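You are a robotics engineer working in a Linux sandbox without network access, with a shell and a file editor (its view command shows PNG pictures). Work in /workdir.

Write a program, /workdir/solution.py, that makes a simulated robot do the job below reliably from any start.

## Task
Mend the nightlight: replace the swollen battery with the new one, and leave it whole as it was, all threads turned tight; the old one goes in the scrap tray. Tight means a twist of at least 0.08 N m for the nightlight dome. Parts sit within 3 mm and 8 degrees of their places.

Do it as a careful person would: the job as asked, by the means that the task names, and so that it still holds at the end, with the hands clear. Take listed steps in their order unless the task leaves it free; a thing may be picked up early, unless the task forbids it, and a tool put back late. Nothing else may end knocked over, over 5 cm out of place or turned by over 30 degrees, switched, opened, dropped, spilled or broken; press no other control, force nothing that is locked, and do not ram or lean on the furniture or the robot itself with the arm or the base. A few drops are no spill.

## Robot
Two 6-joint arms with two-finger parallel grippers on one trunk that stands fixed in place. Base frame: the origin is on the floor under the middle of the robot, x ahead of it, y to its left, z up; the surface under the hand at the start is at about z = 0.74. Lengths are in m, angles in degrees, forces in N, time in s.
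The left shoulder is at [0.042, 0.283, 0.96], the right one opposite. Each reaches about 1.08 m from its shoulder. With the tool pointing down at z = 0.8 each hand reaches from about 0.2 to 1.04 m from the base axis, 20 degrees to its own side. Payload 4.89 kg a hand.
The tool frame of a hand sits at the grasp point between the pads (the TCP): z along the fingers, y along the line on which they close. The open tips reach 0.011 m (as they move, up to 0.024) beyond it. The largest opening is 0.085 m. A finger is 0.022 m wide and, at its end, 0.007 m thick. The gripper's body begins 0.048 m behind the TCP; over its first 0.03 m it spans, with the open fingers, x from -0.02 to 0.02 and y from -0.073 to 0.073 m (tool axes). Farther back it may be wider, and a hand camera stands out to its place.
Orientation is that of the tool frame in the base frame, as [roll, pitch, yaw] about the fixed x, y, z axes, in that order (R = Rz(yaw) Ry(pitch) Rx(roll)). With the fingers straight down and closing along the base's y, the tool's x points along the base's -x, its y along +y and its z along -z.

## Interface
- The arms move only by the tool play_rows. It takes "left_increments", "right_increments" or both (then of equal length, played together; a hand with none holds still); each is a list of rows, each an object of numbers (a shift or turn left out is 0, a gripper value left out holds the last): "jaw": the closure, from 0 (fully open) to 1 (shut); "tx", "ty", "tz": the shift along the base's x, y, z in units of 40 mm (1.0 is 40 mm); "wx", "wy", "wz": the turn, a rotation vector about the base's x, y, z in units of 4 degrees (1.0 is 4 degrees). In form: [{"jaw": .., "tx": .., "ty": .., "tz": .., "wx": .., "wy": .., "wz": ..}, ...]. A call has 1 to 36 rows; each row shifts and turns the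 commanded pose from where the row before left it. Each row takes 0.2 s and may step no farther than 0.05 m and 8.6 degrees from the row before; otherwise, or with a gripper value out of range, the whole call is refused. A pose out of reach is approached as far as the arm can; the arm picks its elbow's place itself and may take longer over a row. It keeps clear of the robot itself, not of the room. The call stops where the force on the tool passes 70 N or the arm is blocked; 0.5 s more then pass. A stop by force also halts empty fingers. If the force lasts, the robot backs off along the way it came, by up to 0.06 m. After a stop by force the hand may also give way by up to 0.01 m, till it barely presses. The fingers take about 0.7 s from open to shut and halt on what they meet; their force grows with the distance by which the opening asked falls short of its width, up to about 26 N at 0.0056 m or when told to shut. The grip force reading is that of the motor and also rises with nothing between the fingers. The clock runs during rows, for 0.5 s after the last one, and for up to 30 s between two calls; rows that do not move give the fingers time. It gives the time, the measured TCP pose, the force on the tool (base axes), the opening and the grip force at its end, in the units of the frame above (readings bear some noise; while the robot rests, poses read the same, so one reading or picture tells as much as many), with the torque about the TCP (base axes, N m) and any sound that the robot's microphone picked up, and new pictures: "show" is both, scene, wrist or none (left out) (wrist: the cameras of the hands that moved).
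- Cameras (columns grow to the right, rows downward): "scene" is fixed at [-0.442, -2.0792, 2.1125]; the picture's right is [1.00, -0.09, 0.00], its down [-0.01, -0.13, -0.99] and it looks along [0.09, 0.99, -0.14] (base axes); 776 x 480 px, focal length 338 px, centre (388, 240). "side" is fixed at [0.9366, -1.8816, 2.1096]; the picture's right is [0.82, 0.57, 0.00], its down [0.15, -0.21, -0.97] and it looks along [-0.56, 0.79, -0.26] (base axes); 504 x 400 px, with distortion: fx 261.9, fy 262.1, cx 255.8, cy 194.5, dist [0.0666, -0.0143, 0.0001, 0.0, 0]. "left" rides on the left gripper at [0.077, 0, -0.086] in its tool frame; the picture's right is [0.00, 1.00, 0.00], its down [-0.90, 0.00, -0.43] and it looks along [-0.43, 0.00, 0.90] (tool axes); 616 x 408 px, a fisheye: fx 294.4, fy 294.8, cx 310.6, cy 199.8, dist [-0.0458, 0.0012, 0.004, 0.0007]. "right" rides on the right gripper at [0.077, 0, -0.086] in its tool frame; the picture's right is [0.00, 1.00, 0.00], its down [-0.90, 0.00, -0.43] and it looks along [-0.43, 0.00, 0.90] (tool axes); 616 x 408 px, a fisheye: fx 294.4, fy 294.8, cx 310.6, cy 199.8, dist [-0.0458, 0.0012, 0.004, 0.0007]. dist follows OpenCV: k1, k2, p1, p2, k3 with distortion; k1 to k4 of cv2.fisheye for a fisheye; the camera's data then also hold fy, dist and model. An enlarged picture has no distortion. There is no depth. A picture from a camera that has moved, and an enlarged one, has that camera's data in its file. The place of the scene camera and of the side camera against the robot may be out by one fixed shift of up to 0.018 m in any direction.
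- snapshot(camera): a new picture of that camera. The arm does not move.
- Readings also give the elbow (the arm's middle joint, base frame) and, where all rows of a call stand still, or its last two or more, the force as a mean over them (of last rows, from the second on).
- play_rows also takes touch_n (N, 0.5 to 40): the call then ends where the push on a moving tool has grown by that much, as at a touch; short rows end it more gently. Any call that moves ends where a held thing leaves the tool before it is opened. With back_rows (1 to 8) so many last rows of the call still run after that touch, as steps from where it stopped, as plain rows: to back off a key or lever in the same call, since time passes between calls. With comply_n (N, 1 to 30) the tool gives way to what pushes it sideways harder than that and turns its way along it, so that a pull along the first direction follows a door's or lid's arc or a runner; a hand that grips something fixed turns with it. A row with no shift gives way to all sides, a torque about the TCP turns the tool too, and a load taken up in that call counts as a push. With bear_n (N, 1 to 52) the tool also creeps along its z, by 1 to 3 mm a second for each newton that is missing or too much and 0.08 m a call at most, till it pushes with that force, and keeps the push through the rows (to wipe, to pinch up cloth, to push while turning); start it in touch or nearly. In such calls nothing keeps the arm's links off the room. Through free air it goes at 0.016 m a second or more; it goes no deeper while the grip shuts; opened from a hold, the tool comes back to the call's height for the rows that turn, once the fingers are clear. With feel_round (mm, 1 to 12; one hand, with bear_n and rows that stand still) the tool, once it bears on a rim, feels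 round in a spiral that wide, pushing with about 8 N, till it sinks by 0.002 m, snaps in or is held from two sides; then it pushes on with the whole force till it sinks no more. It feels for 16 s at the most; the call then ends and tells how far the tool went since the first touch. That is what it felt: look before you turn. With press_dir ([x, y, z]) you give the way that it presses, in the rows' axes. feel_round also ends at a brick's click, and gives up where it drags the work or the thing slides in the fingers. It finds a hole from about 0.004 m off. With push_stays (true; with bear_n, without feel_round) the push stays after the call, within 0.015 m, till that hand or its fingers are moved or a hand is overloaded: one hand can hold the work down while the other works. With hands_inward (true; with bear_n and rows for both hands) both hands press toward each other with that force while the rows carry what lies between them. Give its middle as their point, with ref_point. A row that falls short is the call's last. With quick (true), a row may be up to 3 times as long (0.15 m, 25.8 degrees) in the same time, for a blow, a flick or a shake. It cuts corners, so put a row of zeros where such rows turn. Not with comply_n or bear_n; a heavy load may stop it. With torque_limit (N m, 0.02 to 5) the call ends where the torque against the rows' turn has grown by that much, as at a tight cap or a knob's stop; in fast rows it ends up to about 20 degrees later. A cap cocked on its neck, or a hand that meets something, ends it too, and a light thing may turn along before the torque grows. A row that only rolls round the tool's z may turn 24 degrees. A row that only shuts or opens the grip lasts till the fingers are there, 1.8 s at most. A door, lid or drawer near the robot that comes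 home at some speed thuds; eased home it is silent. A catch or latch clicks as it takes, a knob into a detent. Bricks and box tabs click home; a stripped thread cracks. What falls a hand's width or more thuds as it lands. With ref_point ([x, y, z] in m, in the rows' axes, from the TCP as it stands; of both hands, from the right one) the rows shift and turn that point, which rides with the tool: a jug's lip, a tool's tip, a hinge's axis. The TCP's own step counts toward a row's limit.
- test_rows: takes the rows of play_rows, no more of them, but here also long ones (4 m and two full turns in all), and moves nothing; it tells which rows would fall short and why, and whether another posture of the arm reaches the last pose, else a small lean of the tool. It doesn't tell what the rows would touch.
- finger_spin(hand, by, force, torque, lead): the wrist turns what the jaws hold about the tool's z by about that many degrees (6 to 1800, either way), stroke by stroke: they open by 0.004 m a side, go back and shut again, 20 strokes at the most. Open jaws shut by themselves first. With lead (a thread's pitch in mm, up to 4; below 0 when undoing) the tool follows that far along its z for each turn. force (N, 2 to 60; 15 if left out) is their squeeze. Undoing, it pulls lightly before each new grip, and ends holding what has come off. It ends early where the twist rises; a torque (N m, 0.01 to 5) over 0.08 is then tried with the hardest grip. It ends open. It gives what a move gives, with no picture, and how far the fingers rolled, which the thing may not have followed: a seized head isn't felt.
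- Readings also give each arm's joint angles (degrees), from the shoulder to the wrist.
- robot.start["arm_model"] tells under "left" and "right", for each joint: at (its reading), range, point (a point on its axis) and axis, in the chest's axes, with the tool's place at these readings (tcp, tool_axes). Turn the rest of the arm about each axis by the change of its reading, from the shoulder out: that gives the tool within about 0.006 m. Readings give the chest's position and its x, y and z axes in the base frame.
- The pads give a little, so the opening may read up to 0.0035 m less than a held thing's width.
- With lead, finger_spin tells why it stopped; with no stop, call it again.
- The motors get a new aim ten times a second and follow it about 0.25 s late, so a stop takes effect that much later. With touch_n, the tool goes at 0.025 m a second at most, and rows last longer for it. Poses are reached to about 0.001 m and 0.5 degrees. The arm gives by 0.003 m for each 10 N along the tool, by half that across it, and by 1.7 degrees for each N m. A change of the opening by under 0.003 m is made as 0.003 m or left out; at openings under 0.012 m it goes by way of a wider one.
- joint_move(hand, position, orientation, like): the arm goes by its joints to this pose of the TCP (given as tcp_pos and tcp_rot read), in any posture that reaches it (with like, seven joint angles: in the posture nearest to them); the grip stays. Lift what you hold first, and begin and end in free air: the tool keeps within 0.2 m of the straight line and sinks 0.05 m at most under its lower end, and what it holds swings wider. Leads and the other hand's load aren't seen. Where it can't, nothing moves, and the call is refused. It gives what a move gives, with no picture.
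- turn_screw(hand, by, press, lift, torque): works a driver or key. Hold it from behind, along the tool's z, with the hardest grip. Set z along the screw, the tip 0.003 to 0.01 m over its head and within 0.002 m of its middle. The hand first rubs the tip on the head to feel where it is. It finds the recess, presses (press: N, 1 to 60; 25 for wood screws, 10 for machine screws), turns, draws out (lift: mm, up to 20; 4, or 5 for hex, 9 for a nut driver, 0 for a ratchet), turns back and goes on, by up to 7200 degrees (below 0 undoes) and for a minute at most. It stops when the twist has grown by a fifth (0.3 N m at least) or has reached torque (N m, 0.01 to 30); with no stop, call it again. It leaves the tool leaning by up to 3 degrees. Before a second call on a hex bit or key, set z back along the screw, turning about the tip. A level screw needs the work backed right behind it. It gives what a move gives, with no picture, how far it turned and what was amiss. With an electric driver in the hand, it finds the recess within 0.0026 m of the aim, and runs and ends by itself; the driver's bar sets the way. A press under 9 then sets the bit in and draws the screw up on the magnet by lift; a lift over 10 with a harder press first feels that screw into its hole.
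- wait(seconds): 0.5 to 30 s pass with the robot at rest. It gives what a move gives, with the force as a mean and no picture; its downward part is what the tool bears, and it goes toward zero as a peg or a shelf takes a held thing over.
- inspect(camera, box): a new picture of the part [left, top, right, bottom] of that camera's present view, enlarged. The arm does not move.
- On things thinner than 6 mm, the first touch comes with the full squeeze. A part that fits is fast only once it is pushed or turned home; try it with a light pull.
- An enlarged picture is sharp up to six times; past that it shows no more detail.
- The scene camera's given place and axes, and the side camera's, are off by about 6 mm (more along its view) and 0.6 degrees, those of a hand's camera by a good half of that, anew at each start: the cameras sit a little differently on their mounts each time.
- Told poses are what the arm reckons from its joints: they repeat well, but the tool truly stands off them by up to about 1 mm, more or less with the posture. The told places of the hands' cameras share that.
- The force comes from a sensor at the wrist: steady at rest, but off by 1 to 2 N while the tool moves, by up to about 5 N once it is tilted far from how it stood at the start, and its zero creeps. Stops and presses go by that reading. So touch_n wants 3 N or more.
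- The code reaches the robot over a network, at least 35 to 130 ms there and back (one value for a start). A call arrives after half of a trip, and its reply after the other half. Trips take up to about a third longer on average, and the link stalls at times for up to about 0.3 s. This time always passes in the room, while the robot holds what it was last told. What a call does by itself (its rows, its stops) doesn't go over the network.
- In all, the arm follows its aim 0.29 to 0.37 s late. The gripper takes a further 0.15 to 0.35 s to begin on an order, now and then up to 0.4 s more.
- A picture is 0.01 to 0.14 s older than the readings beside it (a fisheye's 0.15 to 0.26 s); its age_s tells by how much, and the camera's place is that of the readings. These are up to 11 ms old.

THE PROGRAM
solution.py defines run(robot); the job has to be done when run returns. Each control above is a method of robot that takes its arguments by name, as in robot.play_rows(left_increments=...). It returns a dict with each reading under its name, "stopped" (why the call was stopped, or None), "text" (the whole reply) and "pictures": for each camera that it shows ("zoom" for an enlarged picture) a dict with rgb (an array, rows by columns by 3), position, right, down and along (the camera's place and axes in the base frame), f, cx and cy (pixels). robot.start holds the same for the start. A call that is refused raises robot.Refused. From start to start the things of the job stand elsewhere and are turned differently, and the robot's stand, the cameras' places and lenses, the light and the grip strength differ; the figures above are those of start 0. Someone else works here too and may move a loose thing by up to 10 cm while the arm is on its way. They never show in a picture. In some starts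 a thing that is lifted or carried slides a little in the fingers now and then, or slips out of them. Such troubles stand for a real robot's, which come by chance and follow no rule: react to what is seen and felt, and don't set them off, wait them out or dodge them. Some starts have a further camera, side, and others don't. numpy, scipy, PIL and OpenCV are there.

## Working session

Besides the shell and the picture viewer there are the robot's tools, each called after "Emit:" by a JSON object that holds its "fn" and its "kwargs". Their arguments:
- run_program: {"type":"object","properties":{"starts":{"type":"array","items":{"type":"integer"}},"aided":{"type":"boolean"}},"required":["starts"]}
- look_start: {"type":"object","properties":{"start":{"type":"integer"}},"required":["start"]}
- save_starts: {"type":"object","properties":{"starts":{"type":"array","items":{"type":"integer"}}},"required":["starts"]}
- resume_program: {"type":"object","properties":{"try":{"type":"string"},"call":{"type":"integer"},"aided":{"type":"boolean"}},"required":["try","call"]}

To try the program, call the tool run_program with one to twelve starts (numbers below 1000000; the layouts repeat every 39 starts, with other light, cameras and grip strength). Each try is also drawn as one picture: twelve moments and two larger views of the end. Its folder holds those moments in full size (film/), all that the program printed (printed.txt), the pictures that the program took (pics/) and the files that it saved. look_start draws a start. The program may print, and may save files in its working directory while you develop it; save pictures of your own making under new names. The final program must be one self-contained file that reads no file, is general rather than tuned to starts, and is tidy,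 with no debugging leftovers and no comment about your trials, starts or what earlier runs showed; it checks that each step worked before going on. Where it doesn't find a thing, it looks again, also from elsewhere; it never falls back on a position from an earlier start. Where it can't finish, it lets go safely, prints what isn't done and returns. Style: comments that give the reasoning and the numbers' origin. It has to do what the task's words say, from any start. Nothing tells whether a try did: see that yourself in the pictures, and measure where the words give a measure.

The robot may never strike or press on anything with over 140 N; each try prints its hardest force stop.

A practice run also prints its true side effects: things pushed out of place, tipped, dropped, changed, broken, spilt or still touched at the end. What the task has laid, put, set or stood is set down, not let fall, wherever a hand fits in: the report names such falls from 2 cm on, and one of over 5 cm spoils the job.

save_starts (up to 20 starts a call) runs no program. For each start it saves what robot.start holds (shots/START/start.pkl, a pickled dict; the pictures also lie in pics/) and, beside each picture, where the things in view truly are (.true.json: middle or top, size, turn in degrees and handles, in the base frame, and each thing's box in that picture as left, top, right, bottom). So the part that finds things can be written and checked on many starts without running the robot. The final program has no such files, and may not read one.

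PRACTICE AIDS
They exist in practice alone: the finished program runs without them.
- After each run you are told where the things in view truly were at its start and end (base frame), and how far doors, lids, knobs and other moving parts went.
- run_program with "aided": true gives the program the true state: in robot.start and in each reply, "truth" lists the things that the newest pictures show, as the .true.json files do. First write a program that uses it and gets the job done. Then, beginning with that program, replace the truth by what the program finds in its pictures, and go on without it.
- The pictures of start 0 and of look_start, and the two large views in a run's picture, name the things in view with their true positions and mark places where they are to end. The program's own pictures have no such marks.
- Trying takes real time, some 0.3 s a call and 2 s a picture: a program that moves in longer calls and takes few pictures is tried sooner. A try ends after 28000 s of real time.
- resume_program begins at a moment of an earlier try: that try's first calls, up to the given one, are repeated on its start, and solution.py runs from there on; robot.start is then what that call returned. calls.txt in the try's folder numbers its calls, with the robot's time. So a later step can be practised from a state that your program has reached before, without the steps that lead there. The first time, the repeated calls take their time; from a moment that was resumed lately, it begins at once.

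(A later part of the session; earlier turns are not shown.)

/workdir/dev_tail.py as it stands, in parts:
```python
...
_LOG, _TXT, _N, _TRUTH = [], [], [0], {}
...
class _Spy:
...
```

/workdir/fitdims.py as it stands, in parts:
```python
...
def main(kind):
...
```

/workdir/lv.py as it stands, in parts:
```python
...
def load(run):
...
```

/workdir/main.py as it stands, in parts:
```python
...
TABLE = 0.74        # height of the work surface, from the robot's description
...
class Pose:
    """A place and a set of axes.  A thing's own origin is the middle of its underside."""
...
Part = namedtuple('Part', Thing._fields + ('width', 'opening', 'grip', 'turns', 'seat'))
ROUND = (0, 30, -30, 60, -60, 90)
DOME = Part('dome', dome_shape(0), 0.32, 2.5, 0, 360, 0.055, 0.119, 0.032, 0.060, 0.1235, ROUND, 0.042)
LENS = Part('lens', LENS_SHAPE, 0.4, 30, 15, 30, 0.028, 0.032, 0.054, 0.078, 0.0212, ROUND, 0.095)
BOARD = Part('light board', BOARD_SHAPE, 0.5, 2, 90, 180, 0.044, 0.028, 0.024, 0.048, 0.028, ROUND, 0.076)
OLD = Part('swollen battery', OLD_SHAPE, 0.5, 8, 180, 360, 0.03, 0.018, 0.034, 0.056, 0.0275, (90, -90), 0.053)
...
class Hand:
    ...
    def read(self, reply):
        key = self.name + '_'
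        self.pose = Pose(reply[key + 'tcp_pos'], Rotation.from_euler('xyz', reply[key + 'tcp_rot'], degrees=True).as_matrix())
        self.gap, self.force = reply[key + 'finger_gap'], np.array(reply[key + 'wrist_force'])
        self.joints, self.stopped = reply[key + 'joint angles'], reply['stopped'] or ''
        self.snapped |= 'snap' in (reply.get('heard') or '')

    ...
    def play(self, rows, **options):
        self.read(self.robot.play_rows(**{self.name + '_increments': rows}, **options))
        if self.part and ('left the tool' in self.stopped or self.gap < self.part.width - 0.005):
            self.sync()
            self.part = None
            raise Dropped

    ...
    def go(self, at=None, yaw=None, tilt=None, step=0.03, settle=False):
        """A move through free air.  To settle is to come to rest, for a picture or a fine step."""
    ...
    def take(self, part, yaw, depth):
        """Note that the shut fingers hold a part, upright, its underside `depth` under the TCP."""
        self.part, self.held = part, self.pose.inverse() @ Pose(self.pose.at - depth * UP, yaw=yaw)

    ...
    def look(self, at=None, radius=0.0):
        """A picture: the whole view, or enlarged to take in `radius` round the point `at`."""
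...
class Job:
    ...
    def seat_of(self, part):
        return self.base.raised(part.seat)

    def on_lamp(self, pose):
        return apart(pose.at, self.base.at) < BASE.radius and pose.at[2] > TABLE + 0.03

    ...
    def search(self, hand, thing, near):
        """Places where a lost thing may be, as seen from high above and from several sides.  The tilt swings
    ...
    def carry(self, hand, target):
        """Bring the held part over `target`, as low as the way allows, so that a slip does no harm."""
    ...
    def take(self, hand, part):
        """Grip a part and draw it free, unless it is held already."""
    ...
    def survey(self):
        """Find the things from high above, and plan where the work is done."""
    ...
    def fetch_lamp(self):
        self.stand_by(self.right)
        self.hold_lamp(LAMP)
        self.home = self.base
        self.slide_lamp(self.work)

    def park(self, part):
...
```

Emit:
{"fn": "run_program", "kwargs": {"starts": [60,99,53,55,57,59,62,63,64,65,66,67], "aided": true}}

```text
start 60: the program ran to its end; ended at 614 s after 278 calls; force stops 0; side effects: none; picture: runs/025_start60/film.png
truly, at the start (base frame, m): nightlight base middle [0.894, 0.142, 0.782], turned -90.0 degrees; prism lens middle [0.905, 0.142, 0.851], turned -90.0 degrees; new battery middle [0.838, 0.31, 0.753], turned -88.0 degrees; light board middle [0.905, 0.142, 0.83], turned -90.0 degrees; nightlight dome middle [0.905, 0.142, 0.842], turned -90.0 degrees; lamp scrap top [0.912, -0.314, 0.744], turned -89.0 degrees; spares tray middle [0.838, 0.31, 0.746], turned -88.0 degrees; scrap tray middle [0.912, -0.314, 0.746], turned -89.0 degrees
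truly, at the end (base frame, m): nightlight base middle [0.894, 0.144, 0.782], turned -90.0 degrees; prism lens middle [0.905, 0.144, 0.851], turned -90.0 degrees; new battery middle [0.905, 0.144, 0.802], turned -90.0 degrees; light board middle [0.905, 0.144, 0.83], turned -90.0 degrees; nightlight dome middle [0.905, 0.144, 0.842], turned -125.0 degrees; swollen battery middle [0.912, -0.315, 0.753], turned -99.0 degrees; lamp scrap top [0.912, -0.314, 0.744], turned -89.0 degrees; spares tray middle [0.838, 0.31, 0.746], turned -88.0 degrees; scrap tray middle [0.912, -0.314, 0.746], turned -89.0 degrees
The nightlight is mended.
calls 278 t 614.4

start 99: the program ran to its end; ended at 503 s after 255 calls; force stops 0; side effects: none; picture: runs/025_start99/film.png
truly, at the start (base frame, m): nightlight base middle [0.894, 0.142, 0.782], turned -90.0 degrees; prism lens middle [0.905, 0.142, 0.851], turned -90.0 degrees; new battery middle [0.837, 0.31, 0.753], turned -88.0 degrees; light board middle [0.905, 0.142, 0.83], turned -90.0 degrees; nightlight dome middle [0.905, 0.142, 0.842], turned -90.0 degrees; lamp scrap top [0.912, -0.314, 0.744], turned -89.0 degrees
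truly, at the end (base frame, m): nightlight base middle [0.894, 0.142, 0.782], turned -90.0 degrees; prism lens middle [0.905, 0.142, 0.851], turned -89.0 degrees; new battery middle [0.905, 0.142, 0.802], turned -90.0 degrees; light board middle [0.905, 0.142, 0.83], turned -90.0 degrees; nightlight dome middle [0.905, 0.142, 0.842], turned -87.0 degrees; swollen battery middle [0.911, -0.314, 0.753], turned -100.0 degrees; lamp scrap top [0.912, -0.314, 0.744], turned -89.0 degrees; spares tray middle [0.837, 0.31, 0.746], turned -88.0 degrees; scrap tray middle [0.912, -0.314, 0.746], turned -89.0 degrees
truly, parts that move: mailer front wall turns from 90 (shut) to 0 (open) degrees: 0 at the start, 0 to 0 on the way, 0 at the end
The nightlight is mended.
calls 255 t 503.0

start 53: the program ran to its end; ended at 479 s after 256 calls; force stops 0; side effects: none; picture: runs/025_start53/film.png
truly, at the start (base frame, m): nightlight base middle [0.751, 0.11, 0.782], turned -102.0 degrees; prism lens middle [0.762, 0.108, 0.851], turned -102.0 degrees; new battery middle [0.736, 0.35, 0.753], turned -98.0 degrees; light board middle [0.762, 0.108, 0.83], turned -102.0 degrees; nightlight dome middle [0.762, 0.108, 0.842], turned -102.0 degrees; lamp scrap top [0.792, -0.289, 0.744], turned -100.0 degrees; scrap tray middle [0.792, -0.289, 0.746], turned -100.0 degrees; spares tray middle [0.736, 0.35, 0.746], turned -98.0 degrees
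truly, at the end (base frame, m): nightlight base middle [0.751, 0.11, 0.782], turned -102.0 degrees; prism lens middle [0.762, 0.108, 0.851], turned -103.0 degrees; new battery middle [0.762, 0.108, 0.802], turned -102.0 degrees; light board middle [0.762, 0.108, 0.83], turned -102.0 degrees; nightlight dome middle [0.762, 0.108, 0.842], turned -93.0 degrees; swollen battery middle [0.792, -0.29, 0.753], turned -100.0 degrees; lamp scrap top [0.792, -0.289, 0.744], turned -100.0 degrees; spares tray middle [0.736, 0.35, 0.746], turned -98.0 degrees; scrap tray middle [0.792, -0.289, 0.746], turned -100.0 degrees
truly, parts that move: mailer front wall turns from 90 (shut) to 0 (open) degrees: 0 at the start, 0 to 0 on the way, 0 at the end
The nightlight is mended.
calls 256 t 478.8

start 55: the program ran to its end; ended at 224 s after 109 calls; force stops 0; side effects: none; picture: runs/025_start55/film.png
truly, at the start (base frame, m): nightlight base middle [0.846, -0.087, 0.782], turned -85.0 degrees; prism lens middle [0.857, -0.086, 0.851], turned -85.0 degrees; new battery middle [0.728, 0.261, 0.753], turned -102.0 degrees; light board middle [0.857, -0.086, 0.83], turned -85.0 degrees; nightlight dome middle [0.857, -0.086, 0.842], turned -85.0 degrees; lamp scrap top [0.787, -0.329, 0.744], turned -102.0 degrees; scrap tray middle [0.787, -0.329, 0.746], turned -102.0 degrees; spares tray middle [0.728, 0.261, 0.746], turned -102.0 degrees
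truly, at the end (base frame, m): nightlight base middle [0.697, 0.043, 0.782], turned -100.0 degrees; prism lens middle [0.834, -0.185, 0.756], turned -93.0 degrees; new battery middle [0.728, 0.261, 0.753], turned -102.0 degrees; light board middle [0.709, -0.17, 0.754], turned -100.0 degrees; nightlight dome middle [0.655, -0.451, 0.799], turned -100.0 degrees; swollen battery middle [0.707, 0.037, 0.815], turned -100.0 degrees; lamp scrap top [0.787, -0.329, 0.744], turned -102.0 degrees; spares tray middle [0.728, 0.261, 0.746], turned -102.0 degrees; nightlight leaflet middle [1.064, 0.145, 0.873], turned -83.0 degrees; scrap tray middle [0.787, -0.329, 0.746], turned -102.0 degrees
Stopped: the place for the swollen battery is not clear. Not done: lay the swollen battery in the scrap tray; put in the new battery; put back the light board; put back the lens; screw the dome on tight; slide the lamp back.
calls 109 t 223.5

start 57: the program ran to its end; ended at 496 s after 255 calls; force stops 0; side effects: none; picture: runs/025_start57/film.png
truly, at the start (base frame, m): nightlight base middle [0.774, 0.082, 0.782], turned -150.0 degrees; prism lens middle [0.78, 0.073, 0.851], turned -150.0 degrees; new battery middle [0.769, 0.261, 0.753], turned -67.0 degrees; light board middle [0.78, 0.073, 0.83], turned -150.0 degrees; nightlight dome middle [0.78, 0.073, 0.842], turned -150.0 degrees; lamp scrap top [0.814, -0.321, 0.744], turned -78.0 degrees
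truly, at the end (base frame, m): nightlight base middle [0.774, 0.082, 0.782], turned -150.0 degrees; prism lens middle [0.779, 0.072, 0.851], turned -150.0 degrees; new battery middle [0.779, 0.072, 0.802], turned -150.0 degrees; light board middle [0.779, 0.072, 0.83], turned -150.0 degrees; nightlight dome middle [0.779, 0.072, 0.842], turned -144.0 degrees; swollen battery middle [0.815, -0.322, 0.753], turned -100.0 degrees; lamp scrap top [0.814, -0.321, 0.744], turned -78.0 degrees; scrap tray middle [0.814, -0.321, 0.746], turned -78.0 degrees; spares tray middle [0.769, 0.261, 0.746], turned -67.0 degrees
The nightlight is mended.
calls 255 t 495.4

start 59: the program ran to its end; ended at 208 s after 99 calls; force stops 0; side effects: none; picture: runs/025_start59/film.png
truly, at the start (base frame, m): nightlight base middle [0.795, 0.081, 0.782], turned -112.0 degrees; prism lens middle [0.805, 0.077, 0.851], turned -112.0 degrees; new battery middle [0.732, 0.281, 0.753], turned -93.0 degrees; light board middle [0.805, 0.077, 0.83], turned -112.0 degrees; nightlight dome middle [0.805, 0.077, 0.842], turned -112.0 degrees; lamp scrap top [0.803, -0.324, 0.744], turned -98.0 degrees; spares tray middle [0.732, 0.281, 0.746], turned -93.0 degrees
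truly, at the end (base frame, m): nightlight base middle [0.698, 0.046, 0.782], turned -97.0 degrees; prism lens middle [0.753, -0.025, 0.756], turned -100.0 degrees; new battery middle [0.732, 0.281, 0.753], turned -93.0 degrees; light board middle [0.709, 0.045, 0.83], turned -97.0 degrees; nightlight dome middle [0.651, -0.408, 0.799], turned -95.0 degrees; lamp scrap top [0.803, -0.324, 0.744], turned -98.0 degrees; spares tray middle [0.732, 0.281, 0.746], turned -93.0 degrees; nightlight leaflet middle [1.043, 0.167, 0.873], turned -91.0 degrees; scrap tray middle [0.803, -0.324, 0.746], turned -98.0 degrees
Stopped: the fingers get no grip on the lens. Not done: take off the lens; take off the light board; lay the swollen battery in the scrap tray; put in the new battery; put back the light board; put back the lens; screw the dome on tight; slide the lamp back.
calls 99 t 207.6

start 62: the program ran to its end; ended at 490 s after 259 calls; force stops 0; side effects: none; picture: runs/025_start62/film.png
truly, at the start (base frame, m): nightlight base middle [0.819, 0.081, 0.782], turned -113.0 degrees; prism lens middle [0.829, 0.077, 0.851], turned -113.0 degrees; new battery middle [0.806, 0.273, 0.753], turned -91.0 degrees; light board middle [0.829, 0.077, 0.83], turned -113.0 degrees; nightlight dome middle [0.829, 0.077, 0.842], turned -113.0 degrees; lamp scrap top [0.793, -0.325, 0.744], turned -78.0 degrees; spares tray middle [0.806, 0.273, 0.746], turned -91.0 degrees; scrap tray middle [0.793, -0.325, 0.746], turned -78.0 degrees
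truly, at the end (base frame, m): nightlight base middle [0.818, 0.08, 0.782], turned -112.0 degrees; prism lens middle [0.827, 0.076, 0.851], turned -112.0 degrees; new battery middle [0.828, 0.076, 0.802], turned -112.0 degrees; light board middle [0.828, 0.076, 0.83], turned -112.0 degrees; nightlight dome middle [0.828, 0.076, 0.842], turned 59.0 degrees; swollen battery middle [0.794, -0.326, 0.753], turned -100.0 degrees; lamp scrap top [0.793, -0.325, 0.744], turned -78.0 degrees; scrap tray middle [0.793, -0.325, 0.746], turned -78.0 degrees; spares tray middle [0.806, 0.273, 0.746], turned -91.0 degrees
The nightlight is mended.
calls 259 t 490.2

start 63: the program ran to its end; ended at 506 s after 253 calls; force stops 0; side effects: none; picture: runs/025_start63/film.png
truly, at the start (base frame, m): nightlight base middle [0.714, -0.046, 0.782], turned -93.0 degrees; prism lens middle [0.725, -0.046, 0.851], turned -93.0 degrees; new battery middle [0.796, 0.274, 0.753], turned -93.0 degrees; light board middle [0.725, -0.046, 0.83], turned -93.0 degrees; nightlight dome middle [0.725, -0.046, 0.842], turned -93.0 degrees; lamp scrap top [0.798, -0.34, 0.744], turned -89.0 degrees; scrap tray middle [0.798, -0.34, 0.746], turned -89.0 degrees; spares tray middle [0.796, 0.274, 0.746], turned -93.0 degrees
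truly, at the end (base frame, m): nightlight base middle [0.714, -0.047, 0.782], turned -93.0 degrees; prism lens middle [0.725, -0.047, 0.851], turned -93.0 degrees; new battery middle [0.725, -0.047, 0.802], turned -93.0 degrees; light board middle [0.725, -0.047, 0.83], turned -93.0 degrees; nightlight dome middle [0.725, -0.047, 0.842], turned -90.0 degrees; swollen battery middle [0.799, -0.341, 0.753], turned -100.0 degrees; lamp scrap top [0.798, -0.34, 0.744], turned -89.0 degrees; scrap tray middle [0.798, -0.34, 0.746], turned -89.0 degrees; spares tray middle [0.796, 0.274, 0.746], turned -93.0 degrees
The nightlight is mended.
calls 253 t 505.8

start 64: the program ran to its end; ended at 472 s after 256 calls; force stops 0; side effects: none; picture: runs/025_start64/film.png
truly, at the start (base frame, m): nightlight base middle [0.807, 0.158, 0.782], turned -50.0 degrees; prism lens middle [0.815, 0.165, 0.851], turned -50.0 degrees; new battery middle [0.752, 0.401, 0.753], turned -91.0 degrees; light board middle [0.815, 0.165, 0.83], turned -50.0 degrees; nightlight dome middle [0.815, 0.165, 0.842], turned -50.0 degrees; lamp scrap top [0.793, -0.229, 0.744], turned -71.0 degrees; spares tray middle [0.752, 0.401, 0.746], turned -91.0 degrees; scrap tray middle [0.793, -0.229, 0.746], turned -71.0 degrees
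truly, at the end (base frame, m): nightlight base middle [0.805, 0.158, 0.782], turned -50.0 degrees; prism lens middle [0.813, 0.165, 0.851], turned -50.0 degrees; new battery middle [0.813, 0.165, 0.802], turned -50.0 degrees; light board middle [0.813, 0.165, 0.83], turned -50.0 degrees; nightlight dome middle [0.813, 0.165, 0.842], turned 139.0 degrees; swollen battery middle [0.793, -0.229, 0.753], turned -100.0 degrees; lamp scrap top [0.793, -0.229, 0.744], turned -71.0 degrees; spares tray middle [0.752, 0.401, 0.746], turned -91.0 degrees; scrap tray middle [0.793, -0.229, 0.746], turned -71.0 degrees
The nightlight is mended.
calls 256 t 471.5

start 65: the program ran to its end; ended at 510 s after 261 calls; force stops 0; side effects: none; picture: runs/025_start65/film.png
truly, at the start (base frame, m): nightlight base middle [0.843, 0.128, 0.782], turned -102.0 degrees; prism lens middle [0.854, 0.125, 0.851], turned -102.0 degrees; new battery middle [0.816, 0.295, 0.753], turned -105.0 degrees; light board middle [0.854, 0.125, 0.83], turned -102.0 degrees; nightlight dome middle [0.854, 0.125, 0.842], turned -102.0 degrees; lamp scrap top [0.79, -0.359, 0.744], turned -89.0 degrees; spares tray middle [0.816, 0.295, 0.746], turned -105.0 degrees; scrap tray middle [0.79, -0.359, 0.746], turned -89.0 degrees
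truly, at the end (base frame, m): nightlight base middle [0.842, 0.128, 0.782], turned -102.0 degrees; prism lens middle [0.853, 0.126, 0.851], turned -101.0 degrees; new battery middle [0.853, 0.125, 0.802], turned -102.0 degrees; light board middle [0.853, 0.125, 0.83], turned -102.0 degrees; nightlight dome middle [0.853, 0.125, 0.842], turned -93.0 degrees; swollen battery middle [0.789, -0.36, 0.753], turned -100.0 degrees; lamp scrap top [0.79, -0.359, 0.744], turned -89.0 degrees; scrap tray middle [0.79, -0.359, 0.746], turned -89.0 degrees; spares tray middle [0.815, 0.295, 0.746], turned -105.0 degrees
The nightlight is mended.
calls 261 t 510.2

start 66: the program ran to its end; ended at 469 s after 254 calls; force stops 0; side effects: none; picture: runs/025_start66/film.png
truly, at the start (base frame, m): nightlight base middle [0.702, 0.198, 0.782], turned -106.0 degrees; prism lens middle [0.713, 0.195, 0.851], turned -106.0 degrees; new battery middle [0.798, 0.399, 0.753], turned -115.0 degrees; light board middle [0.713, 0.195, 0.83], turned -106.0 degrees; nightlight dome middle [0.713, 0.195, 0.842], turned -106.0 degrees; lamp scrap top [0.798, -0.222, 0.744], turned -64.0 degrees; scrap tray middle [0.798, -0.222, 0.746], turned -64.0 degrees; spares tray middle [0.798, 0.399, 0.746], turned -115.0 degrees
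truly, at the end (base frame, m): nightlight base middle [0.702, 0.197, 0.782], turned -106.0 degrees; prism lens middle [0.712, 0.194, 0.851], turned -106.0 degrees; new battery middle [0.712, 0.194, 0.802], turned -106.0 degrees; light board middle [0.712, 0.194, 0.83], turned -106.0 degrees; nightlight dome middle [0.712, 0.194, 0.842], turned 73.0 degrees; swollen battery middle [0.797, -0.222, 0.753], turned -100.0 degrees; lamp scrap top [0.798, -0.222, 0.744], turned -64.0 degrees; spares tray middle [0.798, 0.399, 0.746], turned -115.0 degrees; scrap tray middle [0.798, -0.222, 0.746], turned -64.0 degrees
The nightlight is mended.
calls 254 t 469.3

start 67: the program ran to its end; ended at 490 s after 256 calls; force stops 0; side effects: none; picture: runs/025_start67/film.png
truly, at the start (base frame, m): nightlight base middle [0.828, -0.079, 0.782], turned -90.0 degrees; prism lens middle [0.839, -0.078, 0.851], turned -90.0 degrees; new battery middle [0.777, 0.295, 0.753], turned -59.0 degrees; light board middle [0.839, -0.078, 0.83], turned -90.0 degrees; nightlight dome middle [0.839, -0.078, 0.842], turned -90.0 degrees; lamp scrap top [0.798, -0.331, 0.744], turned -116.0 degrees; scrap tray middle [0.798, -0.331, 0.746], turned -116.0 degrees; spares tray middle [0.777, 0.295, 0.746], turned -59.0 degrees
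truly, at the end (base frame, m): nightlight base middle [0.829, -0.079, 0.782], turned -89.0 degrees; prism lens middle [0.84, -0.078, 0.851], turned -89.0 degrees; new battery middle [0.84, -0.078, 0.802], turned -89.0 degrees; light board middle [0.84, -0.078, 0.83], turned -90.0 degrees; nightlight dome middle [0.84, -0.078, 0.842], turned -89.0 degrees; swollen battery middle [0.797, -0.332, 0.753], turned -100.0 degrees; lamp scrap top [0.798, -0.331, 0.744], turned -116.0 degrees; scrap tray middle [0.798, -0.331, 0.746], turned -116.0 degrees; spares tray middle [0.777, 0.295, 0.746], turned -59.0 degrees
truly, parts that move: mailer front wall turns from 90 (shut) to 0 (open) degrees: 0 at the start, 0 to 0 on the way, 0 at the end; mailer right front ear turns from 90 (shut) to 0 (open) degrees: -0 at the start, -0 to -0 on the way, -0 at the end; mailer right outer wall turns from 90 (shut) to 0 (open) degrees: -0 at the start, -0 to -0 on the way, -0 at the end; mailer left outer wall turns from 90 (shut) to 0 (open) degrees: -0 at the start, -0 to -0 on the way, -0 at the end; mailer right inner wall turns from 90 (shut) to 0 (open) degrees: 0 at the start, 0 to 0 on the way, 0 at the end; mailer back wall turns from 90 (shut) to 0 (open) degrees: -0 at the start, -0 to -0 on the way, -0 at the end; mailer left inner wall turns from 90 (shut) to 0 (open) degrees: 0 at the start, 0 to 0 on the way, 0 at the end
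The nightlight is mended.
calls 256 t 490.1
```

```bash
cd /workdir && tail -42 runs/025_start55/log.txt | cut -c1-230; echo; echo; sed -n '/^6[0-9] /,$p' runs/025_start59/log.txt | cut -c1-220 | head -80
```

```text
68 t164 r park.take.grip.shut_on.set_gap  [708.9, 41.1, 844.4] g24.0 F[0.0, -1.0, 1.0]
69 t166 r park.take.feel {'touch_n': 20} [708.7, 41.2, 860.2] g24.0 F[-0.0, 0.0, -0.0] heard: pop
70 t167 r park.set_down.carry.go  [708.8, 41.1, 866.5] g24.0 F[-0.0, 0.0, 0.0]
71 t169 r park.set_down.carry.go  [709.5, -95.1, 867.2] g24.0 F[-1.0, 1.0, -0.0]
72 t170 r park.set_down.carry.go  [709.5, -94.7, 809.0] g24.0 F[-0.0, 1.0, 1.0]
73 t171 r park.set_down.carry.go  [709.9, -170.2, 809.4] g24.0 F[-0.0, 1.0, 0.0]
74 t173 r park.set_down.feel {'touch_n': 4} [710.5, -170.2, 778.1] g24.0 F[-0.0, 0.0, 0.0]
75 t175 r park.set_down.feel {'touch_n': 3} [710.0, -170.1, 768.4] g24.0 F[0.0, 0.0, 1.0] TOUCH
76 t177 r park.set_down.release.set_gap  [710.0, -170.1, 768.4] g48.4 F[-0.0, 0.0, 1.0]
77 t178 r park.set_down.go  [709.7, -170.2, 818.1] g48.4 F[-0.0, 0.0, 0.0]
78 t179 l park.check_hold  [639.1, 53.0, 766.0] g44.0 F[-1.0, -1.0, 0.0]
79 t180 r scrap_old_battery.take.grip.find_part.set_gap  [709.8, -170.2, 818.0] g56.4 F[-0.0, 0.0, 1.0]
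80 t181 r scrap_old_battery.take.grip.find_part.find.travel.go  [710.3, -170.3, 863.0] g56.4 F[-0.0, 0.0, -0.0]
81 t185 r scrap_old_battery.take.grip.find_part.find.travel.go  [710.6, 40.5, 870.7] g56.4 F[-0.0, 0.0, 1.0]
   SEE #10 swollen battery fit 0.79 at [707.4, 42.0, 793.2] yaw -9.9 lean 0.0 d [-2.6, 2.0, 0.2]
83 t186 r scrap_old_battery.take.grip.reach_round.go  [707.3, 42.7, 870.7] g56.4 F[-0.0, -0.0, 1.0]
84 t189 r scrap_old_battery.take.grip.reach_round.feel {'touch_n': 4} [707.1, 42.6, 820.7] g56.4 F[-0.0, 0.0, 1.0]
   SEE #11 swollen battery fit 0.80 at [707.5, 41.5, 793.2] yaw -9.8 lean 0.0 d [0.0, -0.5, 0.0]
86 t191 r scrap_old_battery.take.grip.shut_on.set_gap  [707.6, 42.5, 821.1] g34.0 F[2.0, 0.0, 1.0]
87 t192 r scrap_old_battery.take.feel {'touch_n': 20} [707.6, 42.9, 837.0] g34.0 F[-0.0, -0.0, -0.0] heard: pop
88 t194 r scrap_old_battery.carry.go  [707.3, 42.7, 867.0] g34.0 F[0.0, -0.0, -0.0]
89 t195 r scrap_old_battery.carry.go  [744.2, -89.6, 867.0] g34.0 F[-0.0, 0.0, 0.0]
90 t196 r scrap_old_battery.carry.go  [744.2, -89.3, 810.3] g34.0 F[-0.0, 0.0, 0.0]
91 t199 r scrap_old_battery.carry.go  [797.3, -280.7, 809.7] g34.0 F[-0.0, 1.0, -0.0]
92 t200 r scrap_old_battery.find.travel.go  [797.3, -280.6, 809.7] g34.0 F[-0.0, 1.0, -0.0]
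   SEE #12 scrap tray fit 0.77 at [787.7, -328.8, 741.3] yaw -12.1 lean 0.0 d [-1.2, 1.3, 1.3]
94 t201 r scrap_old_battery.set_down.carry.go  [797.3, -280.6, 809.7] g34.0 F[-0.0, 1.0, 0.0]
95 t203 r scrap_old_battery.set_down.carry.go  [788.0, -328.9, 810.3] g34.0 F[-1.0, 1.0, 0.0]
96 t205 r scrap_old_battery.set_down.feel {'touch_n': 4} [787.6, -328.6, 787.5] g34.0 F[0.0, -0.0, 1.0] TOUCH
97 t206 r let_go_safely.set_down.carry.go  [787.5, -328.7, 810.2] g34.0 F[-0.0, 0.0, -0.0]
98 t208 r let_go_safely.set_down.carry.go  [737.3, -96.3, 809.9] g34.0 F[-0.0, -0.0, -0.0]
99 t209 r let_go_safely.set_down.carry.go  [737.4, -96.3, 866.7] g34.0 F[0.0, 0.0, -0.0]
100 t211 r let_go_safely.set_down.carry.go  [707.0, 42.2, 866.3] g34.0 F[-0.0, 0.0, 0.0]
101 t213 r let_go_safely.set_down.feel {'touch_n': 4} [707.4, 41.9, 839.3] g34.0 F[1.0, -0.0, 1.0] TOUCH
102 t214 r let_go_safely.feel {'touch_n': 4} [707.3, 41.8, 839.4] g34.0 F[1.0, -0.0, 1.0] TOUCH
103 t216 r let_go_safely.release.set_gap  [707.3, 41.8, 839.4] g53.6 F[0.0, 0.0, 1.0]
104 t217 r let_go_safely.go  [707.1, 42.4, 950.7] g53.6 F[0.0, 0.0, 0.0]
105 t219 l let_go_safely.let_go_of_lamp.set_gap  [638.9, 53.2, 766.1] g75.6 F[0.0, 1.0, 0.0]
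106 t220 l let_go_safely.let_go_of_lamp.go  [599.3, 60.4, 822.6] g75.6 F[1.0, 0.0, -1.0]
107 t221 l let_go_safely.let_go_of_lamp.go  [591.4, 61.8, 924.0] g75.6 F[0.0, -0.0, -0.0]
108 t222 l let_go_safely.release.set_gap  [591.0, 61.8, 925.2] g85.3 F[0.0, -0.0, -0.0]
109 t224 l let_go_safely.go  [591.3, 61.5, 949.8] g85.3 F[-0.0, 1.0, -0.0]


61 t160 r park.take.grip.reach_round.go  [754.1, -27.0, 810.2] g78.0 F[-0.0, 1.0, 1.0]
62 t161 r park.take.grip.reach_round.feel {'touch_n': 4} [754.5, -26.6, 804.5] g78.0 F[-0.0, -0.0, 1.0] TOUCH
63 t162 r park.take.grip.set_gap  [754.4, -26.3, 804.6] g78.0 F[-1.0, -0.0, 2.0]
64 t163 r park.take.grip.go  [754.2, -26.5, 810.9] g78.0 F[-1.0, 1.0, -0.0]
65 t164 r park.take.grip.find_part.set_gap  [754.2, -26.6, 810.7] g78.0 F[-1.0, 0.0, 0.0]
66 t165 r park.take.grip.find_part.find.travel.go  [754.2, -26.6, 810.7] g78.0 F[-1.0, 0.0, -0.0]
   SEE #10 lens fit 0.55 at [754.4, -26.2, 739.2] yaw -10.4 lean 0.0 d [-0.1, 0.2, -0.0]
68 t169 r park.take.grip.reach_round.go  [754.4, -26.3, 810.7] g78.0 F[-0.0, 0.0, 1.0]
69 t171 r park.take.grip.reach_round.feel {'touch_n': 4} [754.9, -26.5, 803.9] g78.0 F[-0.0, 1.0, 1.0] TOUCH
70 t172 r park.take.grip.set_gap  [754.8, -26.4, 804.0] g78.0 F[-1.0, 1.0, 0.0]
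71 t173 r park.take.grip.go  [754.6, -26.4, 810.4] g78.0 F[-1.0, 1.0, 0.0]
72 t174 r park.take.grip.find_part.set_gap  [754.7, -26.4, 810.3] g78.0 F[-1.0, 1.0, 0.0]
73 t178 r park.take.grip.find_part.find.travel.go  [754.6, -26.1, 810.9] g78.0 F[-1.0, 0.0, -0.0]
   SEE #11 lens fit 0.60 at [754.5, -26.1, 739.1] yaw -10.5 lean 0.0 d [0.0, 0.1, -0.1]
75 t179 r park.take.grip.reach_round.go  [754.6, -26.2, 810.9] g78.0 F[-1.0, -0.0, -0.0]
76 t180 r park.take.grip.reach_round.feel {'touch_n': 4} [754.5, -26.4, 804.1] g78.0 F[-1.0, 0.0, 1.0] TOUCH
77 t181 r park.take.grip.set_gap  [754.5, -26.4, 804.2] g78.0 F[-1.0, 1.0, 1.0]
78 t182 r park.take.grip.go  [754.4, -26.0, 810.5] g78.0 F[-1.0, 1.0, 0.0]
79 t183 r park.take.grip.find_part.set_gap  [754.4, -26.0, 810.3] g78.0 F[-1.0, 1.0, -0.0]
80 t185 r park.take.grip.find_part.find.travel.go  [754.4, -26.0, 810.4] g78.0 F[-1.0, 1.0, -0.0]
   SEE #12 lens fit 0.58 at [754.5, -26.1, 739.1] yaw -10.4 lean 0.0 d [0.0, 0.0, -0.0]
82 t186 r park.take.grip.reach_round.go  [754.4, -26.0, 810.4] g78.0 F[-1.0, 1.0, -0.0]
83 t188 r park.take.grip.reach_round.feel {'touch_n': 4} [755.2, -26.5, 799.2] g77.6 F[0.0, -0.0, -0.0] TOUCH
84 t189 r park.take.grip.set_gap  [755.1, -26.5, 799.1] g78.0 F[0.0, 0.0, -0.0]
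85 t190 r park.take.grip.go  [755.1, -26.5, 810.0] g78.0 F[-1.0, 0.0, -0.0]
86 t191 r park.take.grip.find_part.set_gap  [755.1, -26.6, 810.0] g78.0 F[-1.0, 0.0, -1.0]
87 t192 r park.take.grip.find_part.find.travel.go  [755.1, -26.6, 810.0] g78.0 F[-1.0, 0.0, -1.0]
   SEE #13 lens fit 0.60 at [754.5, -26.2, 739.1] yaw -10.3 lean 0.0 d [0.1, -0.1, -0.0]
89 t194 r park.take.grip.reach_round.go  [755.1, -26.5, 810.0] g78.0 F[-1.0, 1.0, -0.0]
90 t196 r park.take.grip.reach_round.feel {'touch_n': 4} [754.6, -26.6, 797.3] g77.6 F[0.0, -1.0, 0.0] TOUCH
91 t197 r park.take.grip.set_gap  [754.5, -26.3, 798.2] g77.6 F[0.0, -1.0, 1.0]
92 t198 r park.take.grip.go  [754.5, -26.1, 811.6] g78.0 F[-1.0, 0.0, 0.0]
93 t199 r let_go_safely.release.set_gap  [754.5, -26.0, 811.7] g84.6 F[-1.0, 1.0, 0.0]
94 t201 r let_go_safely.go  [754.7, -25.9, 952.2] g84.6 F[-1.0, 1.0, 0.0]
95 t202 l let_go_safely.let_go_of_lamp.set_gap  [638.5, 53.7, 765.8] g75.3 F[0.0, -0.0, 1.0]
96 t204 l let_go_safely.let_go_of_lamp.go  [598.9, 60.6, 822.4] g75.3 F[0.0, -1.0, 1.0]
97 t205 l let_go_safely.let_go_of_lamp.go  [590.9, 61.5, 924.7] g75.3 F[0.0, -1.0, 0.0]
98 t207 l let_go_safely.release.set_gap  [591.0, 61.5, 924.8] g85.0 F[0.0, -1.0, -0.0]
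99 t208 l let_go_safely.go  [591.1, 61.6, 949.3] g85.0 F[0.0, -0.0, 0.0]
```

View /workdir/runs/025_start59/film.png

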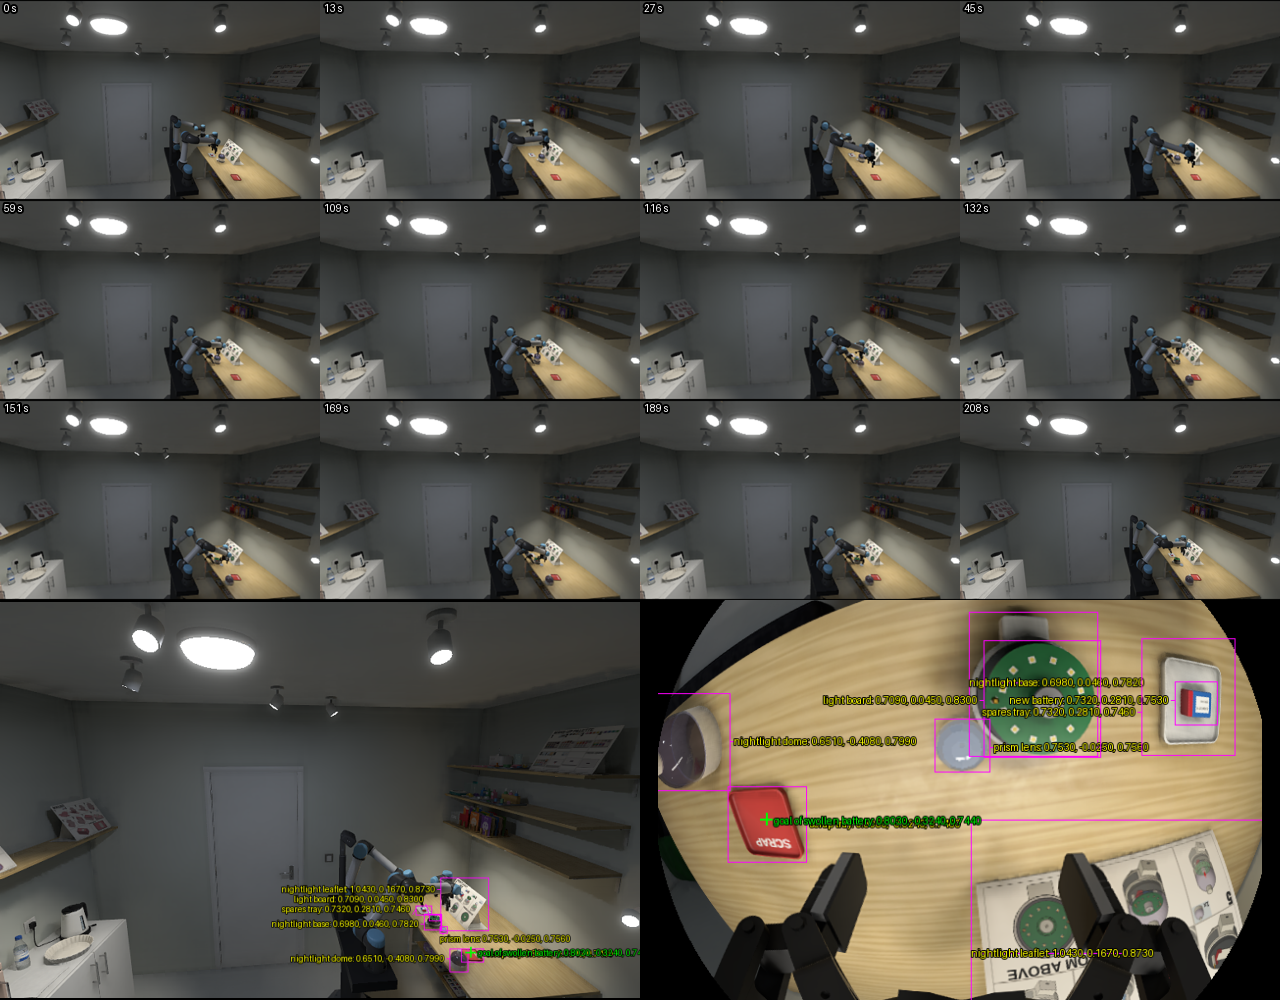

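```bash
cd /workdir && grep -n "" runs/025_start59/log.txt | sed -n '44,64p' | cut -c1-260; python3 - <<'E'
import lv,numpy as np
L=lv.load('025_start55')
for e in L[-3:]:
    print(e['thing'].name,{k:(v.get('centre'),v.get('tilt'),v.get('yaw')) for k,v in e['truth'].items() if 'swollen' in k or 'dome' in k or 'lens' in k})
E
ls runs/025_start55/pics | tail; python3 lv.py 025_start55 10,11,12 500
```

```text
44:43 t128 r park.take.grip.find_part.set_gap  [650.5, -408.9, 913.9] g77.6 F[-1.0, 0.0, -0.0]
45:44 t132 r park.take.grip.find_part.find.travel.go  [709.5, 41.2, 906.1] g77.6 F[-1.0, -0.0, -0.0]
46:45 t134 r park.take.grip.find_part.find.travel.go  [709.5, 41.0, 906.2] g77.6 F[-1.0, -0.0, 0.0]
47:   SEE #6 lens fit 0.68 at [710.0, 39.6, 834.1] yaw -9.9 lean 0.0 d [0.0, -0.4, -0.9]
48:47 t135 r park.take.grip.reach_round.go  [709.7, 40.2, 905.3] g77.6 F[-1.0, -0.0, 0.0]
49:48 t138 r park.take.grip.reach_round.feel {'touch_n': 4} [709.7, 40.1, 854.8] g77.6 F[-0.0, -0.0, -0.0]
50:   SEE #7 lens fit 0.67 at [709.4, 39.4, 834.6] yaw -9.2 lean 0.0 d [-0.6, -0.2, 0.5]
51:50 t141 r park.take.grip.shut_on.set_gap  [709.4, 40.1, 855.0] g53.8 F[-1.0, 0.0, 1.0]
52:51 t143 r park.take.feel {'touch_n': 20} [709.4, 40.3, 870.9] g53.8 F[-1.0, 1.0, 0.0]
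53:52 t144 r park.set_down.carry.go  [709.5, 40.4, 878.9] g53.8 F[-1.0, 1.0, -0.0]
54:53 t146 r park.set_down.carry.go  [769.0, -66.6, 878.8] g0.0 F[-1.0, 1.0, 0.0] stopped in row 5 (right hand): the held thing left the tool; the commanded pose is now the measured one
55:54 t148 r park.take.grip.find_part.set_gap  [768.9, -66.5, 878.9] g78.0 F[-1.0, 1.0, 0.0]
56:55 t151 r park.take.grip.find_part.find.travel.go  [769.3, -66.1, 811.4] g78.0 F[-1.0, 1.0, 1.0]
57:   SEE #8 lens fit 0.64 at [753.2, -24.8, 739.9] yaw -10.4 lean 0.0 d [-15.8, 41.7, -0.1]
58:57 t153 r park.take.grip.find_part.find.travel.go  [769.0, -66.2, 882.0] g78.0 F[-1.0, 0.0, -0.0]
59:58 t156 r park.take.grip.find_part.find.travel.go  [753.4, -24.9, 881.7] g78.0 F[-1.0, 0.0, 0.0]
60:59 t158 r park.take.grip.find_part.find.travel.go  [753.2, -24.6, 811.0] g78.0 F[-1.0, 1.0, 0.0]
61:   SEE #9 lens fit 0.57 at [754.5, -26.3, 739.2] yaw -10.2 lean 0.0 d [1.3, -1.5, -0.7]
62:61 t160 r park.take.grip.reach_round.go  [754.1, -27.0, 810.2] g78.0 F[-0.0, 1.0, 1.0]
63:62 t161 r park.take.grip.reach_round.feel {'touch_n': 4} [754.5, -26.6, 804.5] g78.0 F[-0.0, -0.0, 1.0] TOUCH
64:63 t162 r park.take.grip.set_gap  [754.4, -26.3, 804.6] g78.0 F[-1.0, -0.0, 2.0]
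swollen battery {'prism lens': ([0.834, -0.185, 0.756], 0, -93.0), 'nightlight dome': ([0.655, -0.451, 0.799], 0, -100.0), 'swollen battery': ([0.708, 0.041, 0.802], 0, -100.0)}
swollen battery {'prism lens': ([0.834, -0.185, 0.756], 0, -93.0), 'nightlight dome': ([0.655, -0.451, 0.799], 0, -100.0), 'swollen battery': ([0.708, 0.041, 0.802], 0, -100.0)}
scrap tray {'prism lens': ([0.834, -0.185, 0.756], 0, -93.0), 'nightlight dome': ([0.655, -0.451, 0.799], 0, -100.0), 'swollen battery': ([0.797, -0.283, 0.78], 11, -100.0)}
080_zoom.json
080_zoom.png
083_zoom.json
083_zoom.png
101_zoom.json
101_zoom.png
104_zoom.json
104_zoom.png
113_zoom.json
113_zoom.png
```

View /workdir/v/a.png

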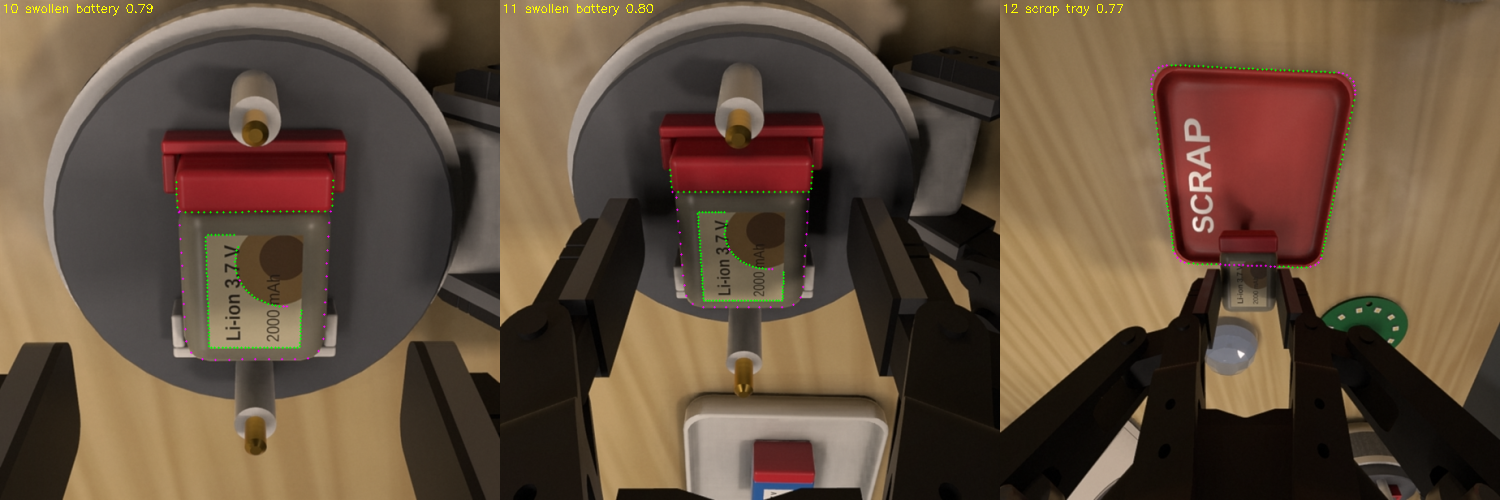

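```bash
cd /workdir && cat > sl.py <<'E'
# slides and drops in natural runs
import glob,re,sys
EXP={24:768.0,54:761.2,32:863.5,34:771.5}
for r in sys.argv[1].split(','):
  for d in sorted(glob.glob(f'runs/{r}*')):
    try: L=open(d+'/log.txt').read().split('\n')
    except: continue
    for i,l in enumerate(L):
        if 'left the tool' in l or (' g0.' in l and 'snap_in' not in l): print(d[5:],'DROP',l[:135], '<-', re.search(r'\[[^\]]*\] g[\d.]+',L[i-1]).group(0) if ' g' in L[i-1] else '')
        elif 'set_down.feel' in l and 'TOUCH' in l:
            m=re.search(r'\[[\d.-]+, [\d.-]+, ([\d.]+)\] g([\d.]+)',l); z,g=float(m[1]),float(m[2]); k=min(EXP,key=lambda k:abs(k-g))
            if abs(z-EXP[k])>2.5: print(d[5:],'SLIDE',l.split()[0],k,round(z-EXP[k],1))
        elif 'SEE' in l and i and 'lower_into_lamp.carry' in L[i-1]:
            m=re.search(r'fit ([\d.]+).*lean ([\d.]+) d (\[.*\])',l); dd=eval(m[3])
            if float(m[2])>2 or max(map(abs,dd))>3 or 'LOW' in l: print(d[5:],'HELD',l[:130])
E
python3 sl.py 019,020,021,022,024,025
```

```text
019_start1 SLIDE 38 32 2.6
019_start1 SLIDE 96 34 6.1
019_start1 DROP 208 t367 r fit_dome.lower_into_lamp.carry.go  [655.4, -424.5, 905.5] g0.0 F[0.0, -0.0, 1.0] stopped in row 2 (right hand): the held thi <- [655.4, -424.5, 879.1] g31.9
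019_start18 SLIDE 96 34 4.1
019_start18 HELD    SEE #18 new battery fit 0.83 at [706.3, 42.0, 829.7] yaw -9.5 lean 5.6 d [-0.6, 0.1, -9.5]
019_start8 DROP 117 t240 l fit_new_battery.take.feel {'touch_n': 20} [731.4, 296.9, 786.8] g0.0 F[-0.0, -0.0, -0.0] stopped in row 6 (left hand): the h <- [731.4, 296.8, 770.8] g34.1
019_start8 HELD    SEE #20 new battery fit 0.84 at [709.9, 39.7, 830.6] yaw -9.6 lean 1.7 d [0.6, -0.3, -8.9]
019_start8 HELD    SEE #31 lens fit 0.67 at [710.1, 40.2, 853.4] yaw -4.8 lean 0.0 d [-1.2, -0.5, -4.8]
020_start13 SLIDE 38 32 3.8
021_start25 SLIDE 74 24 2.8
022_start30 SLIDE 38 32 3.1
022_start30 SLIDE 96 34 3.8
022_start34 SLIDE 74 24 3.2
022_start34 HELD    SEE #18 new battery fit 0.83 at [707.7, 38.5, 834.6] yaw -9.4 lean 1.0 d [0.2, 0.0, -4.7]
022_start34 DROP 193 t329 r put_back.lower_into_lamp.carry.go  [774.6, -76.7, 803.3] g42.8 F[0.0, -1.0, 0.0] stopped in row 5 (right hand): the held thi <- [833.7, -183.9, 802.8] g54.1
022_start37 HELD    SEE #35 lens fit 0.53 at [751.2, 42.6, 864.2] yaw 0.9 lean 1.2 d [-7.8, 1.8, 7.3]
022_start39 HELD    SEE #18 new battery fit 0.84 at [709.0, 39.2, 831.8] yaw -10.7 lean 0.2 d [0.2, -0.1, -7.5]
022_start39 DROP 222 t375 r put_back.lower_into_lamp.carry.go  [666.6, -299.2, 905.8] g0.0 F[1.0, 0.0, -1.0] stopped in row 5 (right hand): the held thi <- [651.2, -416.1, 905.6] g32.0
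022_start51 HELD    SEE #18 new battery fit 0.82 at [708.1, 43.1, 831.5] yaw -10.2 lean 0.6 d [-0.0, 0.0, -7.8]
024_start56 DROP 32 t114 r park.take.unscrew.feel {'touch_n': 8} [787.7, -4.7, 934.2] g0.0 F[-0.0, -0.0, -0.0] stopped in row 7 (right hand): the held t <- [787.6, -4.5, 915.6] g32.0
024_start56 SLIDE 49 32 3.5
024_start56 DROP 99 t281 r scrap_old_battery.carry.go  [831.2, -132.2, 868.6] g0.0 F[-1.0, -0.0, -0.0] stopped in row 5 (right hand): the held thing lef <- [789.1, -2.6, 868.5] g34.0
024_start56 SLIDE 121 34 3.8
025_start55 SLIDE 96 34 16.0
025_start55 SLIDE 101 34 67.8
025_start57 HELD    SEE #18 new battery fit 0.82 at [708.3, 39.6, 834.1] yaw -9.9 lean 0.1 d [0.4, -0.9, -4.4]
025_start59 DROP 53 t146 r park.set_down.carry.go  [769.0, -66.6, 878.8] g0.0 F[-1.0, 1.0, 0.0] stopped in row 5 (right hand): the held thing left the t <- [709.5, 40.4, 878.9] g53.8
025_start60 DROP 35 t112 r park.set_down.carry.go  [791.7, -18.9, 1005.7] g0.0 F[-0.0, 0.0, 0.0] stopped in row 1 (right hand): the held thing left the  <- [791.6, -15.0, 1005.6] g28.8
025_start62 HELD    SEE #39 dome fit 0.59 at [708.6, 39.5, 876.9] yaw -9.6 lean 0.5 d [0.2, -0.6, -3.6]
025_start64 SLIDE 97 34 3.5
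025_start65 SLIDE 39 32 3.3
025_start65 HELD    SEE #18 new battery fit 0.83 at [708.5, 40.0, 833.2] yaw -10.1 lean 0.3 d [0.4, -0.5, -6.2]
```

```bash
cd /workdir && cat > drop_tail.py <<'E'


# ===== drop experiment =====
def run(robot):
    spy = _Spy(robot); job = Job(spy); h = job.right
    rng = np.random.default_rng(int(abs(job.left.pose.at[0] * 1e4 + job.right.pose.at[1] * 1e7)))
    N = {'dome': 'nightlight dome', 'lens': 'prism lens'}
    try:
        job.survey(); job.fetch_lamp()
        for part in (DOME, LENS, BOARD, OLD):
            target = job.spots.get(part.name, job.tray)
            way = target.at - job.work.at; way[2] = 0; way /= np.linalg.norm(way)
            ok = True
            for k in range(3 if part is not DOME else 1):
                job.take(h, part)
                d = rng.uniform(0.012, 0.09)
                job.carry(h, job.seat_of(part))
                h.go(h.aim.at + d * way, settle=True)
                h.part = None
                h.play([{'jaw': 0.0}] + [{}] * 4)
                h.go([*(job.work.at[:2] + 0.1 * way[:2]), 1.02], 0, 10, settle=True); h.look()
                t = _TRUTH[N.get(part.name, part.name)]; c = np.array(t['centre']) - job.work.at
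                print(f"{part.name} d {d*1000:.0f} -> r {np.hypot(*c[:2])*1000:.0f} z {c[2]*1000:.0f} tilt {t['tilt']} yaw {t['yaw']}")
                job.places[part.name] = Pose(np.array(t['centre']) - [0, 0, part.top / 2], yaw=t['yaw'] + 90)
                if t['tilt'] > 12: ok = False; break
            if ok:
                try: job.park(part) if part is not OLD else None
                except GiveUp as e: print(e); ok = False
            if not ok:
                if job.on_lamp(job.places[part.name]): break
                job.places[part.name] = Pose([0.3, -0.8, TABLE])
    except GiveUp as e: print('giveup', e)
    finally:
        open('log.txt', 'w').write('\n'.join(_TXT) + '\n'); _pk.dump(_LOG, open('log.pkl', 'wb'))
E
python3 - <<'E'
s=open('/workdir/main.py').read()
a="ROUND = (0, 30, -30, 60, -60, 90)"
assert a in s
s=s.replace(a,"ROUND = sorted(range(-150, 181, 30), key=abs)")
open('/workdir/main.py','w').write(s)
E
cat main.py dev_tail.py drop_tail.py > solution.py; python3 -c "import solution"
```

```text
(no output)
```

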